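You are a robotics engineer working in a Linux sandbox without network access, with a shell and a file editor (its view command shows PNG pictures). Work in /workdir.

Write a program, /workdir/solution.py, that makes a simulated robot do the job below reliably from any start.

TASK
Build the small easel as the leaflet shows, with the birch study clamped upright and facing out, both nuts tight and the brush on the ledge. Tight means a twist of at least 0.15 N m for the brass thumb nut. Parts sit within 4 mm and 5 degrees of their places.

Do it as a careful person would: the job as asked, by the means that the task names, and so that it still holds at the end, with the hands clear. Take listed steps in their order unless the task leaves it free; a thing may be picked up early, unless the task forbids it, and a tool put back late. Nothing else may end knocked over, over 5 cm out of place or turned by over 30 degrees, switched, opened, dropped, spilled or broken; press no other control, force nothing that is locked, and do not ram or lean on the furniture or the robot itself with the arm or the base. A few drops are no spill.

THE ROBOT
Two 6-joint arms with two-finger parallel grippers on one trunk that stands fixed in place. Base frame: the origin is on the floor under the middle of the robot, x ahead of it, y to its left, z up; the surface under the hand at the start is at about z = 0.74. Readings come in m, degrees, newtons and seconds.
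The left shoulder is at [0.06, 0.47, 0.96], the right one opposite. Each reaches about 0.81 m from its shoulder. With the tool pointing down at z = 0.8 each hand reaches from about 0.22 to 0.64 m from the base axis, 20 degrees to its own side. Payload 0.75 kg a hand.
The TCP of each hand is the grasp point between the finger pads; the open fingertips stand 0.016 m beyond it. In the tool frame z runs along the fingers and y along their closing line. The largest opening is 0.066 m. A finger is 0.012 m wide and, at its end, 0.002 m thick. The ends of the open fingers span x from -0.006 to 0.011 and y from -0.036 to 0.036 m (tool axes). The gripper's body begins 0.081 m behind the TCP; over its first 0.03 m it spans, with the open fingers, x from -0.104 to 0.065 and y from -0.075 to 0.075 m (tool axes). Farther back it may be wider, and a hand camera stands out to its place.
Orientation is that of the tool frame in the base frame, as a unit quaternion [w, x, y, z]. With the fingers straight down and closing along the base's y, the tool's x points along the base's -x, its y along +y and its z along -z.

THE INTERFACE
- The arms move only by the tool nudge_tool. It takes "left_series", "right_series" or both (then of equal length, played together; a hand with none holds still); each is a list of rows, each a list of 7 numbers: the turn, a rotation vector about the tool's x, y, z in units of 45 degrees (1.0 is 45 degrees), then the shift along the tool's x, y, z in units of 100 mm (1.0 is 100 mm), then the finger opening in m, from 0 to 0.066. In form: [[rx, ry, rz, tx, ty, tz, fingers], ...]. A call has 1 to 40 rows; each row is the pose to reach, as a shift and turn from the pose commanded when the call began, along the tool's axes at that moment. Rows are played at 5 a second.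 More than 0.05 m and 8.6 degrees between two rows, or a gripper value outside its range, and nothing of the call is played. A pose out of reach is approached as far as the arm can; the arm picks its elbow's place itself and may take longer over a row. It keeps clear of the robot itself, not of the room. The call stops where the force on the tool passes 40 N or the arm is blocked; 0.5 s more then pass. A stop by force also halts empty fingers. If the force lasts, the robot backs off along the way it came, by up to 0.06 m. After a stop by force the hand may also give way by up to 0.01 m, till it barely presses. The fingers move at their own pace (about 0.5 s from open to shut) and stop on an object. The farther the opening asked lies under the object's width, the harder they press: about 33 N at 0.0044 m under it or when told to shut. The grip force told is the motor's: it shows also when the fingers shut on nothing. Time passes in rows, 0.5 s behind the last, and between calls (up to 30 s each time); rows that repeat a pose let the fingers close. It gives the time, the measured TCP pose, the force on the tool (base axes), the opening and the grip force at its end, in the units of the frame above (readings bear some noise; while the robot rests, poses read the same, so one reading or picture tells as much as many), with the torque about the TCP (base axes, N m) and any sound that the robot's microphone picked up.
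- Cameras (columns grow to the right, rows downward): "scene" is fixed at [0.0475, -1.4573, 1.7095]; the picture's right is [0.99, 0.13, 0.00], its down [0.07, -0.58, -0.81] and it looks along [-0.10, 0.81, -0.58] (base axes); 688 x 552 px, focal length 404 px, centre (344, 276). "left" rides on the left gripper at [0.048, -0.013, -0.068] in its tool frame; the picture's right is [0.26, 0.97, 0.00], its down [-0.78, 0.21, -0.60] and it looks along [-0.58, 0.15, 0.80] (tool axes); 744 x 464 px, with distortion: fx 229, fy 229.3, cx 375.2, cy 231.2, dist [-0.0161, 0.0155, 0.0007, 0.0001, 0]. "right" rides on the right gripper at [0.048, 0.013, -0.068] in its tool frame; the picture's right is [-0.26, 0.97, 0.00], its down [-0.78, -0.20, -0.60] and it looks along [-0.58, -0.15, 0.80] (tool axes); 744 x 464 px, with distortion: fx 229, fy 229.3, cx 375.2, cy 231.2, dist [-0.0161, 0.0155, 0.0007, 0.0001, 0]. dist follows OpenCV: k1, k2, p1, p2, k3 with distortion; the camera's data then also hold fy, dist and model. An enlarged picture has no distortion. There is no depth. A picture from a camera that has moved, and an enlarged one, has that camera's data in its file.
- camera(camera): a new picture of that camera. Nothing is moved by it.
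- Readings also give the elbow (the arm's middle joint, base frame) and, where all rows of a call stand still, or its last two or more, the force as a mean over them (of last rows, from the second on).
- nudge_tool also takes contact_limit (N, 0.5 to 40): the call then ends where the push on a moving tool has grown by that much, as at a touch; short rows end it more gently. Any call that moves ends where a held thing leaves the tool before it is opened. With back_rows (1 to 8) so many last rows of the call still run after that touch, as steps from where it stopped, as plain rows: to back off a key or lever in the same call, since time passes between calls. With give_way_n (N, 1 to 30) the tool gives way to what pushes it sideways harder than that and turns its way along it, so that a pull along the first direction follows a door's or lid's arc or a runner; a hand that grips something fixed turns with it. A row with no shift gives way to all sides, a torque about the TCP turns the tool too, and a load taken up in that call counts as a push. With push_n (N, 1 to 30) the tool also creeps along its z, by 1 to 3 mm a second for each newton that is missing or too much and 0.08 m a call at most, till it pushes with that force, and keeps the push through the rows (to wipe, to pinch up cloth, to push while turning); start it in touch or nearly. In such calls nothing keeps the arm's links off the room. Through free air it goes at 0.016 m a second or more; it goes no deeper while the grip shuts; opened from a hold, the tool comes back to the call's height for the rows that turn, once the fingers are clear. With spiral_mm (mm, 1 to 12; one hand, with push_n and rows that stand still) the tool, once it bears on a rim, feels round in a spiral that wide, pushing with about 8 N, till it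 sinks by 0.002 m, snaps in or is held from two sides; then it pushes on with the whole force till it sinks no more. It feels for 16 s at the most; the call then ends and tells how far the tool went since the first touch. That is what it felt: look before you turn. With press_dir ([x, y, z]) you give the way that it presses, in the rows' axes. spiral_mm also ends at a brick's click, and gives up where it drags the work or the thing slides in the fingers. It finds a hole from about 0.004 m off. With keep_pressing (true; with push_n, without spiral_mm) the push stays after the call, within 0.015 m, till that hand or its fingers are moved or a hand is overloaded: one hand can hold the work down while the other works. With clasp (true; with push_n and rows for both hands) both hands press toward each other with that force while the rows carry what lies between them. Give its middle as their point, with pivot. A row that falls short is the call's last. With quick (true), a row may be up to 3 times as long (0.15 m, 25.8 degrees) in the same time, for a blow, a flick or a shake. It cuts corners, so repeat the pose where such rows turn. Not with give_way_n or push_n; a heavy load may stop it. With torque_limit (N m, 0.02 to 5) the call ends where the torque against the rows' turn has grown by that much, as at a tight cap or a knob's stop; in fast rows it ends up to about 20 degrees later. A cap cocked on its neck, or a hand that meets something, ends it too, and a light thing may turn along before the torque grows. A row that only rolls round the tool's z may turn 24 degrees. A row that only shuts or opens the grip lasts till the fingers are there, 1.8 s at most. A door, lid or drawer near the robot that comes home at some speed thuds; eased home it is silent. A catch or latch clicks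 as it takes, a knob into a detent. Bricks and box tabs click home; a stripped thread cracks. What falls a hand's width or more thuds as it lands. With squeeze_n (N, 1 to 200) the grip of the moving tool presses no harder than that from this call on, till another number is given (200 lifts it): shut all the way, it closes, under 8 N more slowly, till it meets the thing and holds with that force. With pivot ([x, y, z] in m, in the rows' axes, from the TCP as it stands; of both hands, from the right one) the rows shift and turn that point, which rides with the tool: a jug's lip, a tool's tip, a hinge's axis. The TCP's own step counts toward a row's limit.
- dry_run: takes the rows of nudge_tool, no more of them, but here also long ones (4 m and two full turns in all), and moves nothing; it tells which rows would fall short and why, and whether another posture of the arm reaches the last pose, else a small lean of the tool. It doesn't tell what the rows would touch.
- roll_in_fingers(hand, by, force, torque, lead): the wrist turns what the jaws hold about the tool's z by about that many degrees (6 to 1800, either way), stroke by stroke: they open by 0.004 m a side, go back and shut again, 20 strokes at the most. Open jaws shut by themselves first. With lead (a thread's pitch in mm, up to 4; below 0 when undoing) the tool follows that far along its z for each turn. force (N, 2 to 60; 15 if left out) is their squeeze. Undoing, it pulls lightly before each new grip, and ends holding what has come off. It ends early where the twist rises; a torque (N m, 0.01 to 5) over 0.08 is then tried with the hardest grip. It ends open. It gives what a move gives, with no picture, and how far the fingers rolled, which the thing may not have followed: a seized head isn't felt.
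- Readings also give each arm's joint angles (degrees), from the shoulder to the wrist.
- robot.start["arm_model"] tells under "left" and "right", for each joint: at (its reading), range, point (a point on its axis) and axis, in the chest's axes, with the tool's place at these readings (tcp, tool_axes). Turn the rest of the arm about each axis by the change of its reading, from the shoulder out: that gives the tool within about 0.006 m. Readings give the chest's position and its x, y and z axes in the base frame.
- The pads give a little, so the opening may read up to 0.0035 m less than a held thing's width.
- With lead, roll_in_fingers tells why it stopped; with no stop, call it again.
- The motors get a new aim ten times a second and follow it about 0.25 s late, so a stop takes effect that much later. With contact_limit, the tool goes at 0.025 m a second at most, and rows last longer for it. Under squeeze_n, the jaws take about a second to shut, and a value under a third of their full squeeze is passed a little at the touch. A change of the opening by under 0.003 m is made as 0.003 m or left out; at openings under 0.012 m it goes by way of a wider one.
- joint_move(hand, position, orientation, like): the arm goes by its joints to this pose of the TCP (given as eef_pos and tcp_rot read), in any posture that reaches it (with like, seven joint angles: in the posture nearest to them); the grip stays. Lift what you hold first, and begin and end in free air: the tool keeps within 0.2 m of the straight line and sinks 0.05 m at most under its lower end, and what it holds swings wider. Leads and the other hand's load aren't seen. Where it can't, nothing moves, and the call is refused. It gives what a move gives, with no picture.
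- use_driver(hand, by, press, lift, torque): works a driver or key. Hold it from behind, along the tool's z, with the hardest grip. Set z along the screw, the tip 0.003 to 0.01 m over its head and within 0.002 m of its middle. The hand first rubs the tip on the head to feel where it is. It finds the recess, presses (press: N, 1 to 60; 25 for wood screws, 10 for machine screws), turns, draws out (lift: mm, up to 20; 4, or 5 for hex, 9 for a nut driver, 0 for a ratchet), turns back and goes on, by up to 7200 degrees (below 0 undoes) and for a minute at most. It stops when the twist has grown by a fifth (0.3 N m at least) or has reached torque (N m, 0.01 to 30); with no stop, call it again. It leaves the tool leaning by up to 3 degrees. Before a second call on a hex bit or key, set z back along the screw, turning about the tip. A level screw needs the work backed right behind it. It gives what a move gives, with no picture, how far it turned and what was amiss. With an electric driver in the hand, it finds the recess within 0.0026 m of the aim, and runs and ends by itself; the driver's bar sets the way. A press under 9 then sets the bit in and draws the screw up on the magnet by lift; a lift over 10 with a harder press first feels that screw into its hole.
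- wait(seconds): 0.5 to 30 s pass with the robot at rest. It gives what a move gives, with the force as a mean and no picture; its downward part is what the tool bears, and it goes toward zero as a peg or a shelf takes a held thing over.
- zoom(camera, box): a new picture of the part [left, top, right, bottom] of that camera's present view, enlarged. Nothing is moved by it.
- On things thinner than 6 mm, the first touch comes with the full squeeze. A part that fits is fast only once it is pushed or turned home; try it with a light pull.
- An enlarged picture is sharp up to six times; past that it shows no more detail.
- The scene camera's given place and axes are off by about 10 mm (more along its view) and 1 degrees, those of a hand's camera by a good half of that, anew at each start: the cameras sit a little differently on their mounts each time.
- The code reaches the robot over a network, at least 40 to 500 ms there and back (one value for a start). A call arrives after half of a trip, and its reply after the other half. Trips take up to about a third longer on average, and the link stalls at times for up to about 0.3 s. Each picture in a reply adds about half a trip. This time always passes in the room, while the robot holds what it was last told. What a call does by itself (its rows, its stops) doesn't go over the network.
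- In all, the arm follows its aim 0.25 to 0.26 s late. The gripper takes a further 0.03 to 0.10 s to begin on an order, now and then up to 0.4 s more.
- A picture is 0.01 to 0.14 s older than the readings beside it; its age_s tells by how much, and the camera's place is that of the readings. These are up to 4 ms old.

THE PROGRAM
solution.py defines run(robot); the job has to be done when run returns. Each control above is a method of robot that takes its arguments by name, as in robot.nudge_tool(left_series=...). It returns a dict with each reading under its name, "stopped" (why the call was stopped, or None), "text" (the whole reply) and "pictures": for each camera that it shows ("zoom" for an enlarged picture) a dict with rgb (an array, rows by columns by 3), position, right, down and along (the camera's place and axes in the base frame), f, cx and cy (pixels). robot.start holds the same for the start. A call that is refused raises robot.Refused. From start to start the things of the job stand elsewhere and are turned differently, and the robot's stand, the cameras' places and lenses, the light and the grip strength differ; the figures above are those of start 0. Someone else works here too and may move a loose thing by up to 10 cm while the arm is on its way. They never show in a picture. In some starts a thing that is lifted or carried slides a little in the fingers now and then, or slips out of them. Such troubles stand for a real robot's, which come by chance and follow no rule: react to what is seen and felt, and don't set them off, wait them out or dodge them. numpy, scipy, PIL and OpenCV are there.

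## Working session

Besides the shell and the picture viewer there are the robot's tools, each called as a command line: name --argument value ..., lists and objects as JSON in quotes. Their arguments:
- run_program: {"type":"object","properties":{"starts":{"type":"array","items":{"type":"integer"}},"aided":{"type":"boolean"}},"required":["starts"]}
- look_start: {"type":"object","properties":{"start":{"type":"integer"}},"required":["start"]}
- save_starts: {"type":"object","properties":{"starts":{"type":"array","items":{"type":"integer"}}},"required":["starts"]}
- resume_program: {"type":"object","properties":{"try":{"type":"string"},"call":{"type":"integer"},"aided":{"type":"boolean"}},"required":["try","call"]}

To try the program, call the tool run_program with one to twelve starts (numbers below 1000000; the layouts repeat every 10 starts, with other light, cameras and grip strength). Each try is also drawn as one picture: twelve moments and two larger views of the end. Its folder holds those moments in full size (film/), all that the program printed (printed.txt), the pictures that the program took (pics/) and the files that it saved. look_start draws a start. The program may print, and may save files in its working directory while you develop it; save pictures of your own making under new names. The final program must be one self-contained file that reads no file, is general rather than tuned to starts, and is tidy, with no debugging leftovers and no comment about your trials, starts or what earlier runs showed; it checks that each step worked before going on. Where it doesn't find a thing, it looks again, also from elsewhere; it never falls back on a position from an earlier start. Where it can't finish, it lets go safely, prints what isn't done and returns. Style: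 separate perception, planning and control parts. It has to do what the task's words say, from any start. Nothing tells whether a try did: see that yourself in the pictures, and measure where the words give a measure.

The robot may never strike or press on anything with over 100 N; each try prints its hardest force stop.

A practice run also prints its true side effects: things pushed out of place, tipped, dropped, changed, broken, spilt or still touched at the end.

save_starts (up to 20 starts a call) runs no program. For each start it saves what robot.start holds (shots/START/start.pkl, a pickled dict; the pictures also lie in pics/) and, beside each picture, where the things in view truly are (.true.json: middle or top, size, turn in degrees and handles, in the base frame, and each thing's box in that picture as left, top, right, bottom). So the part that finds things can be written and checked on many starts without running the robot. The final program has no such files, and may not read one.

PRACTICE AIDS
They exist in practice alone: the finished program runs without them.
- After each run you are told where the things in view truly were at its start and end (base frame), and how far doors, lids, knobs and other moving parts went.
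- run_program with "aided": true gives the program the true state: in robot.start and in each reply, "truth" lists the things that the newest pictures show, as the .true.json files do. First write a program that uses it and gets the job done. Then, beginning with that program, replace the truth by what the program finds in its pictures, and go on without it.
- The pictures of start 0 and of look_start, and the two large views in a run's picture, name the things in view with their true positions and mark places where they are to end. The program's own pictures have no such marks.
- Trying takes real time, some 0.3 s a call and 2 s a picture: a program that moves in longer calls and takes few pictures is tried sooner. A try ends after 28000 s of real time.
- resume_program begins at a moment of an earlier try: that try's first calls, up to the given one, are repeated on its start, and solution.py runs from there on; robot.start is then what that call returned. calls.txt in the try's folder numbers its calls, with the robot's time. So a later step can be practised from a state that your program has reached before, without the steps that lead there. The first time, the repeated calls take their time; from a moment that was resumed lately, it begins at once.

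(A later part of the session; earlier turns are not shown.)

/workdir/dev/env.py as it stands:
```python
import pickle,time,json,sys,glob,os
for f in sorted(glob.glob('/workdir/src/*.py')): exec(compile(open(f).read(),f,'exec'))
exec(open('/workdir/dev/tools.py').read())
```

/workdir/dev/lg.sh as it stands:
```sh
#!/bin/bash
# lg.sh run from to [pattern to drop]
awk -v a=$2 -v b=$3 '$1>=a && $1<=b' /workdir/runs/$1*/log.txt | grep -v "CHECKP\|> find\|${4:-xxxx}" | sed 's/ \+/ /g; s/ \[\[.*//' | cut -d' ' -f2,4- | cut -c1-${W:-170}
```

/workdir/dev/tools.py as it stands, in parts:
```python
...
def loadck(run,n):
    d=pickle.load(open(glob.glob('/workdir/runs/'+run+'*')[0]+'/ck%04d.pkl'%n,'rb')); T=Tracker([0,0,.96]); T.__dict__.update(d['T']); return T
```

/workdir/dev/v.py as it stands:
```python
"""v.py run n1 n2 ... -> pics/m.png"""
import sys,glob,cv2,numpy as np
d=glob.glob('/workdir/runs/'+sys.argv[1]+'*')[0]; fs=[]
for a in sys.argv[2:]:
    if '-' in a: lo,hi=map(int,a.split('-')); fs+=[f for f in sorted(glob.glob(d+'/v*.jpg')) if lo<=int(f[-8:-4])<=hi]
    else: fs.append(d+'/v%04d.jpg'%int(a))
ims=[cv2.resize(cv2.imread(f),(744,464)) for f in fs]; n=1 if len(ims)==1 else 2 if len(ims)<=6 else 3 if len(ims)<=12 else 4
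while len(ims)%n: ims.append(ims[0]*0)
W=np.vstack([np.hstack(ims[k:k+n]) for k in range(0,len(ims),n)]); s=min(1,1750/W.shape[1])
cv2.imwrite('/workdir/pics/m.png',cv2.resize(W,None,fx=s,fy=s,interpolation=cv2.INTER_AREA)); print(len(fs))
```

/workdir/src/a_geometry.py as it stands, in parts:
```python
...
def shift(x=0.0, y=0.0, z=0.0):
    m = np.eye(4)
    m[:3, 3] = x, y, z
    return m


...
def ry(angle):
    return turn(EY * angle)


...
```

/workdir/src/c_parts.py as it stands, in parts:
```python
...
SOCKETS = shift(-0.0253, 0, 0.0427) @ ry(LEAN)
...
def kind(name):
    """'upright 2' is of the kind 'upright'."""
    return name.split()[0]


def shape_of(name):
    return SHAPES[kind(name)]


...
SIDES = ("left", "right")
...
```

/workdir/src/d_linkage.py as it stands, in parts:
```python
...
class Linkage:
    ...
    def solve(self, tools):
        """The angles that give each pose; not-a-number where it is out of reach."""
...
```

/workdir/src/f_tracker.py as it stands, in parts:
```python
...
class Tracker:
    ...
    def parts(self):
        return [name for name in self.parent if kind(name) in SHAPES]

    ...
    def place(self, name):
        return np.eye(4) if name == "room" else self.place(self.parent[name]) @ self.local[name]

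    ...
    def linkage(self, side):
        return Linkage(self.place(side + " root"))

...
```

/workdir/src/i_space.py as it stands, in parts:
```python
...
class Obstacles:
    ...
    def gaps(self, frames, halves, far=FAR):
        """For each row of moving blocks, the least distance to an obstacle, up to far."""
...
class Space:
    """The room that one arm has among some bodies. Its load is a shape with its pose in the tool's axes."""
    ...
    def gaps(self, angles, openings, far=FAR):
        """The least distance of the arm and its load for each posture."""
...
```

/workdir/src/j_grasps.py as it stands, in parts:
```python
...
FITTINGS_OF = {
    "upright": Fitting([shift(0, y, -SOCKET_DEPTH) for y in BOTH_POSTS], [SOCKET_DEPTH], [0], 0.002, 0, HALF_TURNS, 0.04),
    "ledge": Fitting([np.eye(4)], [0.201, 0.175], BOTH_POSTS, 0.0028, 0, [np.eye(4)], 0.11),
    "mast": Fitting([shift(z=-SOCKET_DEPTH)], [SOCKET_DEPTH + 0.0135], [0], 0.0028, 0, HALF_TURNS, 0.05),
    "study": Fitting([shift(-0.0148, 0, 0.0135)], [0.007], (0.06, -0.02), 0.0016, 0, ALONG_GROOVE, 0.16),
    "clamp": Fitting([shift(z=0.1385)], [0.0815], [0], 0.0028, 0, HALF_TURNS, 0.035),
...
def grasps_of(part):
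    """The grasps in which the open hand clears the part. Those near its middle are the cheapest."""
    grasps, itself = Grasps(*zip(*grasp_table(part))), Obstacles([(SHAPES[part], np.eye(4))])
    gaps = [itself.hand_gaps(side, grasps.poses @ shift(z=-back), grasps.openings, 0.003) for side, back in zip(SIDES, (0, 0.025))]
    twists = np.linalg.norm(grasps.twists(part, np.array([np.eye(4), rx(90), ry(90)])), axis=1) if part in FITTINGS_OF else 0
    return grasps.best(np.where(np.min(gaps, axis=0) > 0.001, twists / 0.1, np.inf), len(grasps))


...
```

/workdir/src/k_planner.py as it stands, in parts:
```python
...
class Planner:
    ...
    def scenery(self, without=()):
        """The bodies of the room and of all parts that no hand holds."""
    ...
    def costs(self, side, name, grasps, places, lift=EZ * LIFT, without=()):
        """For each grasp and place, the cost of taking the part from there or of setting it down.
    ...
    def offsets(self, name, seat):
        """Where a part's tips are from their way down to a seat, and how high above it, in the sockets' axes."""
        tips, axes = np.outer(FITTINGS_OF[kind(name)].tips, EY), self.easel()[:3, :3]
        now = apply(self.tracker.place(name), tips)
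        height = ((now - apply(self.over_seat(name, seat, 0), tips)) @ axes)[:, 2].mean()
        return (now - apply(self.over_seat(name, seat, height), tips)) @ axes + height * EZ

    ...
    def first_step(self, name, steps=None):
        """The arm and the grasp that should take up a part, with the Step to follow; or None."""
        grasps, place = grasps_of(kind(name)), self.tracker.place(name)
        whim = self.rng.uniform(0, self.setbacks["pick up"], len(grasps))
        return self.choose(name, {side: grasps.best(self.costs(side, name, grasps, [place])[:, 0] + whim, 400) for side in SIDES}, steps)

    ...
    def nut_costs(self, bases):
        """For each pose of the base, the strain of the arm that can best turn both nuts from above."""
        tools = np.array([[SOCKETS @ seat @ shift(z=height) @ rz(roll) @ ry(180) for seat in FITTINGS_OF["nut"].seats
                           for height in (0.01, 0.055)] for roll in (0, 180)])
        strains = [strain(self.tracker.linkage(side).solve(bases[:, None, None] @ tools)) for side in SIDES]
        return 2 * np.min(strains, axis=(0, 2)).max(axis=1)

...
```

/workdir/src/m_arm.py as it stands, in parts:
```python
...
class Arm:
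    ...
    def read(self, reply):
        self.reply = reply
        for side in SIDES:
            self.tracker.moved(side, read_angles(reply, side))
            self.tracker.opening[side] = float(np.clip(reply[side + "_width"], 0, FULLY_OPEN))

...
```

```bash
cd /workdir; cat > dev/t40.py <<'E'
exec(open('/workdir/dev/env.py').read())
T=loadck('030_start36',537); P=Planner(T)
xs=np.arange(.38,.49,.012); ys=np.arange(-.12,-.38,-.02)
print('      ',' '.join('%11.3f'%x for x in xs))
for y in ys:
    B=np.array([shift(x,y,.751) for x in xs]); c=P.nut_costs(B); row=[]
    for b,cc in zip(B,c):
        tools=np.array([SOCKETS@s@shift(z=h)@ry(180) for s in FITTINGS_OF['nut'].seats for h in (.01,.055)])
        q=T.linkage('right').solve(b@tools)
        row.append('%3.1f/%3.0f/%3.0f'%(cc,q[:,2].min(),q[:,4].max()))
    print('%6.2f'%y,' '.join('%11s'%r for r in row))
E
python dev/t40.py; sed -n 60,164p src/i_*.py
```

```text
             0.380       0.392       0.404       0.416       0.428       0.440       0.452       0.464       0.476       0.488
 -0.12 inf/nan/nan inf/nan/nan inf/nan/nan inf/nan/nan inf/nan/nan inf/nan/nan inf/nan/nan inf/nan/nan inf/nan/nan inf/nan/nan
 -0.14 inf/nan/nan inf/nan/nan inf/nan/nan inf/nan/nan inf/nan/nan inf/nan/nan inf/nan/nan inf/nan/nan inf/nan/nan inf/nan/nan
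 -0.16 inf/nan/nan inf/nan/nan inf/nan/nan inf/nan/nan inf/nan/nan inf/nan/nan inf/nan/nan inf/nan/nan inf/nan/nan inf/nan/nan
 -0.18 1.4/ 38/111 2.6/ 31/115 inf/nan/nan inf/nan/nan inf/nan/nan inf/nan/nan inf/nan/nan inf/nan/nan inf/nan/nan inf/nan/nan
 -0.20 0.7/ 47/108 1.1/ 41/110 2.0/ 35/113 inf/nan/nan inf/nan/nan inf/nan/nan inf/nan/nan inf/nan/nan inf/nan/nan inf/nan/nan
 -0.22 0.4/ 53/105 0.6/ 49/107 1.0/ 44/110 1.7/ 37/112 inf/nan/nan inf/nan/nan inf/nan/nan inf/nan/nan inf/nan/nan inf/nan/nan
 -0.24 0.3/ 59/103 0.4/ 55/105 0.6/ 50/107 0.9/ 45/109 1.5/ 39/112 2.8/ 31/116 inf/nan/nan inf/nan/nan inf/nan/nan inf/nan/nan
 -0.26 0.2/ 64/102 0.3/ 60/103 0.4/ 56/105 0.6/ 51/107 0.9/ 46/109 1.4/ 40/112 2.7/ 32/116 inf/nan/nan inf/nan/nan inf/nan/nan
 -0.28 0.1/ 68/101 0.2/ 64/102 0.3/ 60/103 0.4/ 56/105 0.6/ 52/107 0.9/ 46/109 1.5/ 40/112 2.8/ 31/116 inf/nan/nan inf/nan/nan
 -0.30 0.1/ 71/100 0.1/ 68/101 0.2/ 64/102 0.3/ 60/104 0.4/ 56/105 0.7/ 51/107 1.0/ 46/110 1.6/ 39/113 inf/nan/nan inf/nan/nan
 -0.32 0.0/ 75/ 99 0.1/ 71/100 0.1/ 68/101 0.2/ 64/103 0.3/ 60/104 0.5/ 56/106 0.7/ 51/108 1.1/ 45/110 1.8/ 38/114 inf/nan/nan
 -0.34 0.0/ 78/ 98 0.0/ 74/ 99 0.1/ 71/100 0.2/ 67/102 0.2/ 64/103 0.4/ 59/105 0.6/ 55/107 0.8/ 49/109 1.2/ 43/111 2.2/ 36/115
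 -0.36 0.0/ 80/ 97 0.0/ 77/ 98 0.1/ 74/100 0.1/ 70/101 0.2/ 67/102 0.3/ 62/104 0.4/ 58/105 0.6/ 53/107 0.9/ 47/110 1.5/ 41/113
        slid = np.tile(fingers.frames, (len(tools), 1, 1, 1))
        slid[..., 1, 3] += np.sign(fingers.frames[:, 1, 3]) * np.reshape(openings, (-1, 1)) / 2
        frames = np.concatenate([tools[:, None] @ hand.frames, tools[:, None] @ slid], axis=1)
        return self.gaps(frames, np.vstack([hand.halves + 0.003, fingers.halves]), far)


def arm_bodies(linkage, side, angles, opening):
    frames = linkage.frames(angles)
    return [(LINKS[1], frames[1]), (LINKS[2], frames[2]), (HANDS[side], frames[6]), (finger_blocks(round(1000 * opening)), frames[6])]


class Space:
    """The room that one arm has among some bodies. Its load is a shape with its pose in the tool's axes."""

    def __init__(self, linkage, side, bodies, load=None):
        self.linkage, self.side, self.load, self.obstacles = linkage, side, load, Obstacles(bodies)

    def gaps(self, angles, openings, far=FAR):
        """The least distance of the arm and its load for each posture."""
        openings, result = np.broadcast_to(openings, len(angles)), [np.zeros(0)]
        for start in range(0, len(angles), 200):
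            frames, around = self.linkage.frames(angles[start:start + 200]), self.obstacles
            links = np.concatenate([frames[:, k, None] @ shape.frames for k, shape in LINKS.items()], axis=1)
            sizes = np.vstack([shape.halves for shape in LINKS.values()])
            gaps = [around.hand_gaps(self.side, frames[:, 6], openings[start:start + 200], far), around.gaps(links, sizes + 0.008, far)]
            outer, outer_sizes = HANDS[self.side].frames[-1:], HANDS[self.side].halves[-1:]
            if self.load:
                shape, place = self.load
                gaps.append(around.gaps_of(shape, frames[:, 6] @ place, far))
                outer, outer_sizes = np.vstack([outer, place @ shape.frames]), np.vstack([outer_sizes, shape.halves + 0.012])
            own = separation((frames[:, 6, None] @ outer)[:, :, None], outer_sizes[:, None], links[:, None], sizes[None])
            result.append(np.minimum.reduce(gaps + [own.min(axis=(1, 2)) + 0.008]))
        return np.concatenate(result)

    def cost_along(self, lines, openings, gap, most=3000):
        """The cost of moving the tool along each line of poses: infinite where it cannot, or not with such a gap."""
        angles = self.linkage.solve(lines)
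        cost = strain(angles).max(axis=1)
        cost[np.nan_to_num(np.abs(np.diff(angles, axis=1))).max(axis=(1, 2)) > 25] = np.inf
        cost[np.argsort(cost)[most:]] = np.inf
        least, openings = np.full(len(lines), 0.01), np.broadcast_to(openings, len(lines))
        for k in range(lines.shape[1]):
            alive = np.flatnonzero(np.isfinite(cost) & (least > gap))
            least[alive] = np.minimum(least[alive], self.gaps(angles[alive, k], openings[alive], 0.01))
        return np.where(least > gap, cost + 0.002 / np.maximum(least, WORK_GAP) + 800 * np.maximum(WORK_GAP - least, 0) - 0.2, np.inf)

    def route(self, start, goal, opening, rng):
        """Closely spaced postures from start to goal with their gaps, or None."""
        ends = np.array([start, goal])
        end_gaps = self.gaps(ends, opening)

        def needed(gap, angles):
            """Near a tight end less of a gap will do."""
            return np.minimum((end_gaps - 0.0015 + 0.1 * np.maximum(np.abs(angles[:, None] - ends) @ LEVERS - 0.04, 0)).min(axis=1), gap)

        def leg(gap, a, b):
            path = np.linspace(a, b, 2 + int(np.abs(b - a) @ LEVERS / 0.014))
            gaps = self.gaps(path, opening)
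            return path, gaps, gaps - needed(gap, path)

        legs = self.search(ends, functools.partial(leg, PATH_GAP))
        for width, gap in zip((0.6, 1, 1.5, 1, 2.2), PATH_GAP * np.array([1, 1, 1, 0.6, 0.6])):
            if legs:
                break
            nodes = start + (goal - start) * np.clip(rng.uniform(-0.4, 1.4, (170, 1)), 0, 1)
            nodes += rng.normal((0, -8, 0, 0, 0, 0), (10, 12, 14, 20, 18, 20), (170, 6)) * width * rng.uniform(0.2, 1, (170, 1))
            nodes = np.vstack([np.clip(nodes, LOWEST, HIGHEST), self.retreats(ends, rng)])
            legs = self.search(np.vstack([ends, nodes[self.gaps(nodes, opening) > 1.3 * needed(gap, nodes)]]), functools.partial(leg, gap))
        return legs and tuple(np.concatenate(part) for part in zip(*legs))[:2]

    def retreats(self, ends, rng, count=70):
        """Postures in which the tool has risen or drawn back from one of the ends, without turning."""
        tools = self.linkage.tool(ends)[rng.integers(0, 2, count)]
        ways = np.where(rng.random((count, 1)) < 0.5, EZ, -tools[:, :3, 2]) + rng.normal(size=(count, 3)) * rng.choice((0, 0.5, 1.5), (count, 1))
        tools[:, :3, 3] += unit(ways) * rng.uniform(0.02, 0.14, (count, 1))
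        angles = self.linkage.solve(tools)
        return angles[np.isfinite(angles).all(axis=1)]

    @staticmethod
    def search(nodes, leg):
        """A short chain of free legs from the first node to the second, or None. Legs near a spot that was blocked grow dearer."""
        points, tried = nodes * LEVERS, {}
        squares = ((points[:, None] - points) ** 2).sum(axis=-1) + 1e-9
        lengths = np.sqrt(squares) + 0.3 * squares + 0.02
        while len(tried) < 100:
            before, chain = dijkstra(lengths, indices=1, return_predecessors=True)[1], [0]
            while chain[-1] > 1 or len(chain) == 1:
                chain.append(before[chain[-1]])
            if chain[-1] < 0:
                break
            pairs = list(zip(chain, chain[1:]))
            for a, b in pairs:
                path, _, spare = tried[a, b] = tried.get((a, b)) or leg(nodes[a], nodes[b])
                if spare.min() < 0:
                    near = ((points - path[spare.argmin()] * LEVERS) ** 2).sum(axis=1)
                    along = np.clip((squares + near[:, None] - near) / (2 * squares), 0, 1)
                    passing = (1 - along) * near[:, None] + along * near - along * (1 - along) * squares
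                    lengths += (lengths > 0) * 0.15 * np.exp(-passing / 0.04 ** 2)
                    lengths[a, b] = lengths[b, a] = 0
                    break
            else:
                return [tried[pair] for pair in pairs]
        return None
```

```bash
cd /workdir; cat > dev/t41.py <<'E'
exec(open('/workdir/dev/env.py').read())
for s in range(30,40):
    f=sorted(glob.glob('/workdir/runs/030_start%d/ck*.pkl'%s))[-1]; T=loadck('030_start%d'%s,int(f[-8:-4]))
    print(s,T.offsets['left'].round(1),T.offsets['right'].round(1))
E
python dev/t41.py; cat src/f_*.py
```

```text
30 [-0.  -0.2 -0.1  1.4 -0.1  0.6] [ 0.2 -0.  -0.2  0.4 -1.5 -1. ]
31 [ 1.  -0.7 -0.1 -2.2  1.8  1. ] [ 0.4  0.3  0.1 -0.6 -0.7 -1.1]
32 [ 0.2 -0.1  0.9  1.9  0.1  2.3] [ 0.   0.1  0.   2.1 -1.9 -5.2]
33 [-0.4  0.2 -0.1  1.6 -2.9 -1.4] [-1.3  0.  -0.3  4.6 -0.4 -0.8]
34 [ 0.1 -0.4  0.7 -0.   0.3  1.1] [ 0.2 -0.7  0.1 -0.8  0.8 -1.6]
35 [ 0.3 -0.1 -0.2 -1.7  0.1  1.4] [ 0.1 -0.8  0.5 -1.2  0.1 -2.1]
36 [ 0.9  0.4 -0.6 -2.8  1.5 -0.3] [ 0.8  0.1  0.1 -2.6 -1.9  0.9]
37 [ 0.1 -0.3 -0.1 -4.3  0.2  3. ] [-0.5  0.6 -0.  -2.2 -0.7 -1.7]
38 [ 0.1  0.1  0.5  3.6  2.5 -0.6] [ 1.4 -0.3 -0.1 -1.4  1.1  0.8]
39 [-0.5  0.1 -0.2  3.2 -0.3  0. ] [ 1.2  0.1 -0.1 -2.4 -0.7 -4. ]
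# ============================================================================
# PERCEPTION 2: keeping track of the parts and of the arms' own errors
# ============================================================================

JOINT_ERROR = np.array([0.8, 0.8, 0.8, 2.0, 1.5, 2.0])
WOBBLE = spread(0.35, 0.08)
FIT_FLOOR = spread(0.12, 0.07)


class Tracker:
    """A Kalman filter over a tree of poses. Each arm is a chain of root, joints, tool (named by its side)
    and camera. A part hangs on the room, on the base or on the tool that holds it."""

    def __init__(self, chest):
        self.parent, self.local, self.slot, self.lever, self.lost = {}, {}, {}, {}, {}
        self.covariance = np.zeros((0, 0))
        self.readings = {side: np.zeros(6) for side in SIDES}
        self.offsets = {side: np.zeros(6) for side in SIDES}
        self.opening = {side: FULLY_OPEN for side in SIDES}
        self.add("trunk", "room", shift(*chest), spread((0.1, 0.1, 8), 0.05))
        for side in SIDES:
            self.add(side + " root", "trunk", SHOULDERS[side], spread(3, 0.25))
            self.add(side + " joints", side + " root", np.eye(4), np.diag(np.radians(JOINT_ERROR) ** 2))
            self.add(side, side + " joints", np.eye(4), WOBBLE)
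            self.add(side + " camera", side, MOUNTS[side], spread((3.5, 3.5, 6), 0.6))

    def add(self, name, parent, local, covariance):
        """Enters a pose, and forgets what was known of it."""
        if name not in self.slot:
            self.slot[name] = slice(len(self.covariance), len(self.covariance) + 6)
            self.covariance = np.pad(self.covariance, (0, 6))
        slot = self.slot[name]
        self.covariance[slot], self.covariance[:, slot] = 0, 0
        self.covariance[slot, slot] = covariance
        self.parent[name], self.local[name] = parent, local
        self.lost.pop(name, None)

    def forget(self, name):
        """A part is not where it was. The easel counts as in the way there till it has been found."""
        if self.knows(name):
            self.lost[name] = self.place(name)
            if name != "base":
                del self.parent[name]

    def knows(self, name):
        return name in self.parent and name not in self.lost

    def parts(self):
        return [name for name in self.parent if kind(name) in SHAPES]

    def children(self, parent):
        return [name for name in self.parts() if self.parent[name] == parent]

    def held(self, side):
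        return next(iter(self.children(side)), None)

    def place(self, name):
        return np.eye(4) if name == "room" else self.place(self.parent[name]) @ self.local[name]

    def angles(self, side):
        """The true joint angles."""
        return self.readings[side] + self.offsets[side]

    def linkage(self, side):
        return Linkage(self.place(side + " root"))

    def slope(self, name):
        """The twist of a pose for each error in the filter."""
        if name == "room":
            return np.zeros((6, len(self.covariance)))
        slope = adjoint(inv(self.local[name])) @ self.slope(self.parent[name])
        slope[:, self.slot[name]] += self.lever.get(name, np.eye(6))
        return slope

    def between(self, frame, name):
        """The pose of name in the axes of frame, and its slope."""
        relative = inv(self.place(frame)) @ self.place(name)
        return relative, self.slope(name) - adjoint(inv(relative)) @ self.slope(frame)

    def belief(self, frame, name):
        """The pose of name in the axes of frame, and its covariance."""
        relative, slope = self.between(frame, name)
        return relative, slope @ self.covariance @ slope.T

    def attach(self, name, parent):
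        self.local[name], slope = self.between(parent, name)
        change = np.eye(len(self.covariance))
        change[self.slot[name]] = slope
        self.parent[name], self.covariance = parent, change @ self.covariance @ change.T

    def loosen(self, name, covariance):
        self.covariance[self.slot[name], self.slot[name]] += covariance

    def moved(self, side, readings):
        """Takes new joint readings. The tool's small unexplained error fades as the arm moves on."""
        keep, slot = np.exp(-np.sqrt(np.abs(readings - self.readings[side]).max() / 25)), self.slot[side]
        self.covariance[slot] *= keep
        self.covariance[:, slot] *= keep
        self.loosen(side, (1 - keep ** 2) * WOBBLE)
        self.local[side], self.readings[side] = blend(np.eye(4), self.local[side], keep), readings
        self.bend(side)

    def bend(self, side):
        self.local[side + " joints"], self.lever[side + " joints"] = ARM.tool(self.angles(side)), ARM.jacobian(self.angles(side))

    def step(self, change):
        for name in self.parent:
            if name in self.lever:
                self.offsets[kind(name)] += np.degrees(change[self.slot[name]])
                self.bend(kind(name))
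            else:
                self.local[name] = self.local[name] @ from_twist(change[self.slot[name]])

    def correct(self, frame, name, place, information, pull=np.zeros(6)):
        """Takes a measurement of name in the axes of frame. Its cost for a twist t
        from place is t @ information @ t / 2 - pull @ t."""
        total = np.zeros(len(self.covariance))
        for _ in range(3):
            relative, slope = self.between(frame, name)
            miss = to_twist(inv(place) @ relative) - slope @ total
            gain = self.covariance @ slope.T @ np.linalg.inv(np.eye(6) + information @ slope @ self.covariance @ slope.T)
            change = gain @ (pull - information @ miss) - total
            self.step(change)
            total += change
        self.covariance = self.covariance - gain @ information @ slope @ self.covariance
        self.covariance = (self.covariance + self.covariance.T) / 2

    def take(self, frame, name, fit):
        """Takes a Fit, trusting it no further than FIT_FLOOR."""
        soften = np.linalg.inv(np.eye(6) + fit.information @ FIT_FLOOR)
        self.correct(frame, name, fit.place, soften @ fit.information, soften @ fit.pull)

    def assume(self, frame, name, place, covariance, axes=np.eye(4)):
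        """Takes it that name lies at place, within a covariance given in axes (a pose in those of name)."""
        back = adjoint(inv(axes))
        self.correct(frame, name, place, back.T @ np.linalg.inv(covariance) @ back)
```

```bash
cd /workdir; W=170 dev/lg.sh 030_start35 681 740 | head -100
```

```text
681 see 681 right base 0.90/213 rail 0.79/103 nut 1 0.73/103
681 * nut height 1.41 [-1.1 0.2 56.8]
681 = study [2.8 0.8 2.4] [ 0.8 1.9 -0.4]
681 = ledge [1.3 0.6 0.4] [ 0. -0.3 -0.1]
681 = upright 1 [-0.4 -0.8 1.1] [-0.5 1.1 -0.3]
681 = upright 2 [ 0.9 -0.3 0.1] [ 0. -2. -0.7]
681 = clamp [ 4.1 0.2 -0.8] [-0.3 4.1 -0.2]
681 = nut 1 [-5.2 -2.1 1.5] [ 0.6 -2.4 -4.2]
681 = rail [-6.2 0.3 0.9] [ 0.7 -2.5 -0.4]
681 = mast [-0.6 -1.8 0.1] [-0.4 1.7 -0.4]
681 STEP 13
681 PLAN nut 2 [left,pinch[-0.7 1.3 8. ] z[ 0. -0. -1.] y[0.9 0.5 0. ],lay 1.5] [ -60. 65. 36. 0. 79. -144.]
681 > reach_for left nut 2 pinch[-0.7 1.3 8. ] z[ 0. -0. -1.] y[0.9 0.5 0. ]
682 grip left 37.2 -> 37.0 0.0
683 move left 323mm err [ 0.1 0.8 -0.4] 0.3deg F [0.3 0. 1.6] w 37.0
683 grip left 37.2 -> 37.0 0.1
684 see 684 left nut 2 0.83/110
685 move left 29mm err [ 0.6 -0.7 0.4] 0.3deg F [ 1.8 -0.5 1.3] w 37.0
686 see 686 left nut 2 0.75/110
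687 move left 20mm err [-0.1 -1.1 0.1] 0.2deg F [ 0.5 -0.8 1.6] w 37.0
688 grip left 0.0 -> 23.7 33.4
689 move left 55mm err [-0.8 -0.1 -1. ] 0.5deg F [ 0.5 0.7 -3.5] w 23.7
690 see 690 left nut 2 0.75/111
690 PLAN nut 2 [left,pinch[-0.5 0.7 7.6] z[-0. 0. -1.] y[ 0.9 0.5 -0. ],lay 0.5] [-62. 48. 70. 2. 61. 129.]
690 > lay left nut 2 lay 0.5
691 move left 203mm err [ 0.3 0.7 -0.6] 0.2deg F [-2.7 5.9 -0.4] w 23.7
692 see 692 left base 0.97/21 board 0.99/89 nut 2 0.85/50
693 move left 42mm err [ 0.5 -0.9 -1. ] 0.1deg F [ 1.1 -0.1 1.3] w 23.7
694 see 694 left nut 2 0.82/110
695 move left 14mm contact err [-0.8 -0.5 3.6] 0.4deg F [-2.5 4.2 5. ] w 23.7
695 > let_go left
697 grip left 36.7 -> 36.6 0.1
698 move left 50mm contact err [-0.7 0.1 -1.6] 0.3deg F [ 0.1 0.9 -2.1] w 36.6
699 see 699 left nut 2 0.84/110
699 PLAN nut 2 [right,pinch[ 0.3 -1.5 8. ] z[ 0. -0. -1.] y[-1. -0.2 0. ],seat 0.3] [13. 12. 85. 2. 92. 45.]
699 > reach_for right nut 2 pinch[ 0.3 -1.5 8. ] z[ 0. -0. -1.] y[-1. -0.2 0. ]
699 > park left
700 move left 487mm err [-0.7 -0. -0.5] 0.2deg F [ 1.6 -0.9 1.2] w 36.6
701 move right 354mm err [-1.5 -1.8 -5. ] 0.5deg F [0.1 0.3 1. ] w 36.5
702 grip right 37.2 -> 36.5 0.0
703 move right 6mm err [-0.3 0.6 0.5] 0.2deg F [-1. -0.7 -2.7] w 36.5
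704 see 704 right nut 2 0.83/110
705 move right 30mm err [-0.2 -1.3 -1.4] 0.3deg F [-0.5 -0.7 0.6] w 36.5
706 see 706 right nut 2 0.73/125
707 move right 2mm err [ 0.1 -0.6 -1.4] 0.2deg F [-3.1 -4.9 1.4] w 36.5
708 move right 19mm err [-1.1 -2.1 -3. ] 0.5deg F [-2.9 -3.7 0.8] w 36.5
709 move right 4mm err [0.5 0.6 2.5] 0.2deg F [ 0.7 0.1 -2.1] w 36.5
710 move right 3mm err [-0.2 -0.2 1. ] 0.1deg F [0.2 0.8 1.8] w 36.5
711 grip right 0.0 -> 23.4 32.6
712 ! nudge_tool stopped in row 7 (right hand): the held thing left the tool; the commanded pose is now the measured one
712 > resume
714 move right 55mm STOPPED err [-0.1 0.7 2.1] 0.2deg F [0.9 0.8 0.2] w 0.0
714 TROUBLE the nut 2 did not come up
715 > let_go right
717 grip right 8.0 -> 8.0 0.0
718 move right 50mm contact err [-1.1 1.4 2.7] 0.3deg F [ 2. 2.4 -1.6] w 8.0
720 > visit base
720 > watch right [ 0.4 -0.3 0.8] [base]
721 move right 426mm err [ 0.4 0.2 -0.9] 0.2deg F [-0.1 -0.6 0.4] w 8.0
722 see 722 right base 0.84/392
723 grip left 66.0 -> 65.8 0.0
724 grip right 66.0 -> 65.8 0.1
725 move right 325mm err [-0.9 -0.3 0.8] 0.2deg F [5.3 2.7 1.9] w 65.8
727 see 726 right base 0.84/117 board 0.94/158 brush 0.62/18
727 see 727 right nut 2 0.71/81
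727 PLAN nut 2 None None
727 TROUBLE there is no way to handle the nut 2
729 see 729 right base 0.94/273
729 PLAN nut 2 None None
729 TROUBLE there is no way to handle the nut 2
731 see 731 right base 0.95/272
731 PLAN nut 2 None None
731 TROUBLE there is no way to handle the nut 2
733 see 733 right base 0.95/271
733 PLAN nut 2 None None
733 TROUBLE there is no way to handle the nut 2
735 see 735 right base 0.95/272
735 PLAN nut 2 None None
735 TROUBLE there is no way to handle the nut 2
737 see 737 right base 0.95/272
737 PLAN nut 2 None None
737 TROUBLE there is no way to handle the nut 2
739 see 739 right base 0.95/272
739 PLAN nut 2 None None
739 TROUBLE there is no way to handle the nut 2
```

```bash
cd /workdir; ls runs/030_start35/ck07*; cat > dev/t42.py <<'E'
exec(open('/workdir/dev/env.py').read())
T=loadck(sys.argv[1],int(sys.argv[2])); P=Planner(T); name=sys.argv[3]
pl=T.place(name); print(pl.round(3)); print('board',T.place('board')[:3,3])
g=grasps_of(kind(name)); print(len(g))
for side in SIDES:
    t=time.time(); c=P.costs(side,name,g,[pl])[:,0]; print(side,np.isfinite(c).sum(),c.min(),time.time()-t)
    tools=pl@g.poses; q=T.linkage(side).solve(tools); ok=np.isfinite(q).all(axis=1); print(' reach',ok.sum())
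    for b in P.scenery((name,)):
        sp=Space(T.linkage(side),side,[b]); gp=sp.gaps(q[ok],g.openings[ok],.01); n=[k for k in T.parts() if shape_of(k) is b[0] and np.allclose(T.place(k),b[1])]
        if gp.min()<.002: print('  ',n,(gp>.002).sum(),gp.max().round(4))
t=time.time(); r=P.first_step(name); print(r and (r[0],r[2].action,r[2].cost),time.time()-t)
E
python dev/t42.py 030_start35 727 "nut 2"; sed -n 1,58p src/i_*.py;  python dev/v.py 030_start35 706 727
```

```text
runs/030_start35/ck0722.pkl
runs/030_start35/ck0729.pkl
runs/030_start35/ck0731.pkl
runs/030_start35/ck0733.pkl
runs/030_start35/ck0735.pkl
runs/030_start35/ck0737.pkl
runs/030_start35/ck0739.pkl
runs/030_start35/ck0741.pkl
runs/030_start35/ck0743.pkl
runs/030_start35/ck0745.pkl
runs/030_start35/ck0747.pkl
runs/030_start35/ck0749.pkl
runs/030_start35/ck0751.pkl
runs/030_start35/ck0753.pkl
runs/030_start35/ck0755.pkl
# ============================================================================
# PLANNING 1: keeping clear of things. A body is a shape with its pose.
# ============================================================================

PATH_GAP, WORK_GAP, FAR = 0.014, 0.0015, 0.045
LEVERS = np.array([0.6, 0.6, 0.45, 0.2, 0.25, 0.15]) * np.pi / 180
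ROBOT_AND_TABLE = solid_boxes(
    ((-400, 200), span(620), (-260, -120)), ((-100, 50), span(80), (-120, 1100)), ((200, 1500), span(1500), (-320, -220)),
    *(((-40, 150), span(90, y), (-120, -75)) for y in (470, -470)))
BEYOND_BOARD = solid_boxes(
    ((230, 600), span(900), (-11, 110)), ((280, 600), span(900), (100, 300)),
    *((span(250), span(300, y), (-11, 55)) for y in (730, -730)))


def separation(frames, halves, other_frames, other_halves):
    """For pairs of boxes a lower bound of their distance; below zero where they overlap."""
    back = np.swapaxes(frames[..., :3, :3], -1, -2)
    turned = back @ other_frames[..., :3, :3]
    offset = (back @ (other_frames[..., :3, 3:] - frames[..., :3, 3:]))
    size, mine, theirs = np.abs(turned), halves[..., :, None], other_halves[..., None, :]
    own_faces = np.abs(offset) - mine - (size * theirs).sum(axis=-1, keepdims=True)
    other_faces = np.abs((turned * offset).sum(axis=-2, keepdims=True)) - theirs - (size * mine).sum(axis=-2, keepdims=True)
    a, b = [1, 2, 0], [2, 0, 1]
    edges = np.abs(offset[..., b, :] * turned[..., a, :] - offset[..., a, :] * turned[..., b, :])
    edges -= mine[..., a, :] * size[..., b, :] + mine[..., b, :] * size[..., a, :]
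    edges -= theirs[..., a] * size[..., b] + theirs[..., b] * size[..., a]
    edges = np.where(size < 0.999, edges / np.sqrt(np.maximum(1 - size ** 2, 1e-4)), -1)
    return np.maximum.reduce([part.max(axis=(-1, -2)) for part in (own_faces, other_faces, edges)])


class Obstacles:
    """The blocks of some bodies that stand still."""

    def __init__(self, bodies):
        self.frames = np.concatenate([place @ shape.frames for shape, place in bodies])
        self.halves = np.concatenate([shape.halves for shape, _ in bodies])
        self.low, self.high = self.bounds(self.frames, self.halves)

    @staticmethod
    def bounds(frames, halves):
        extent = (np.abs(frames[..., :3, :3]) * halves[..., None, :]).sum(axis=-1)
        return frames[..., :3, 3] - extent, frames[..., :3, 3] + extent

    def gaps(self, frames, halves, far=FAR):
        """For each row of moving blocks, the least distance to an obstacle, up to far."""
        low, high = self.bounds(frames, halves)
        low, high, result = low - far, high + far, np.full(len(frames), far)
        row, fixed = np.nonzero(np.all((low.min(axis=1)[:, None] < self.high) & (high.max(axis=1)[:, None] > self.low), axis=-1))
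        pair, block = np.nonzero(np.all((low[row] < self.high[fixed, None]) & (high[row] > self.low[fixed, None]), axis=-1))
        row, fixed = row[pair], fixed[pair]
        np.minimum.at(result, row, separation(frames[row, block], halves[block], self.frames[fixed], self.halves[fixed]))
        return result

    def gaps_of(self, shape, places, far=FAR):
        return self.gaps(places[:, None] @ shape.frames, shape.halves, far)

    def hand_gaps(self, side, tools, openings, far=FAR):
        """The least distance of a hand for each of its poses."""
2Traceback (most recent call last):
  File "/workdir/dev/t42.py", line 2, in <module>
    T=loadck(sys.argv[1],int(sys.argv[2])); P=Planner(T); name=sys.argv[3]
  File "<string>", line 37, in loadck
FileNotFoundError: [Errno 2] No such file or directory: '/workdir/runs/030_start35/ck0727.pkl'
```

View /workdir/pics/m.png

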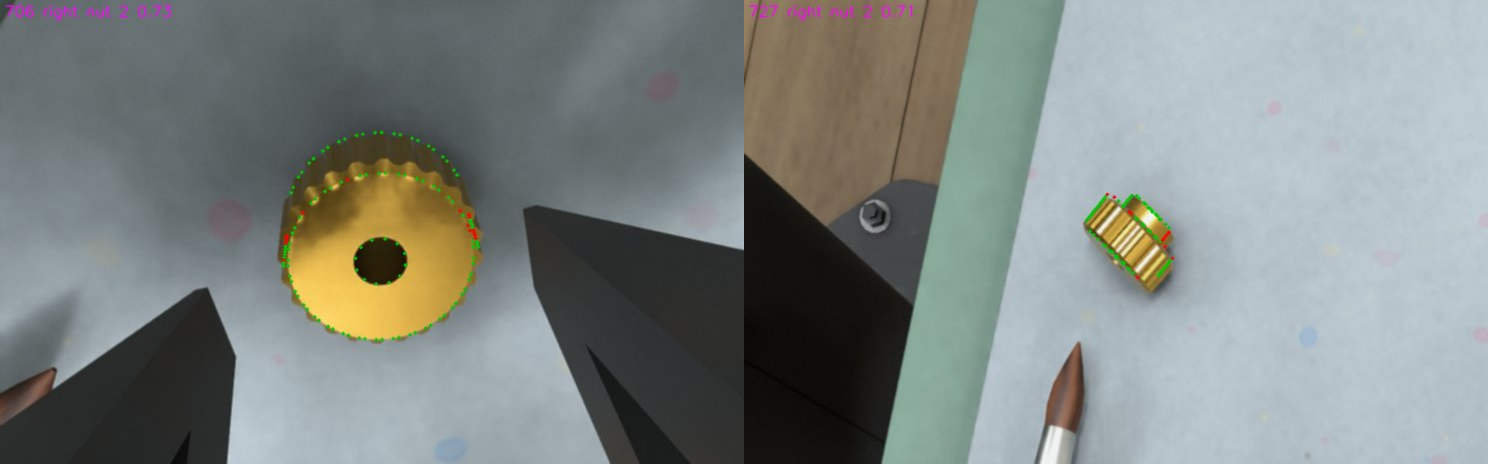

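```bash
cd /workdir; python dev/t42.py 030_start35 729 "nut 2"
```

```text
[[-0.02  0.86 -0.51  0.3 ]
 [ 0.15 -0.5  -0.85  0.01]
 [-0.99 -0.1  -0.12  0.76]
 [ 0.    0.    0.    1.  ]]
board [ 0.44 -0.12  0.75]
3456
left 0 inf 0.055840492248535156
 reach 888
   [] 151 0.01
   ['board'] 2 0.0024
right 0 inf 0.07568216323852539
 reach 775
   [] 80 0.01
   ['base'] 673 0.01
   ['board'] 4 0.0024
   ['study'] 683 0.01
   ['ledge'] 685 0.01
   ['upright 1'] 702 0.01
   ['rail'] 764 0.01
   ['brush'] 496 0.01
None 0.46488165855407715
```

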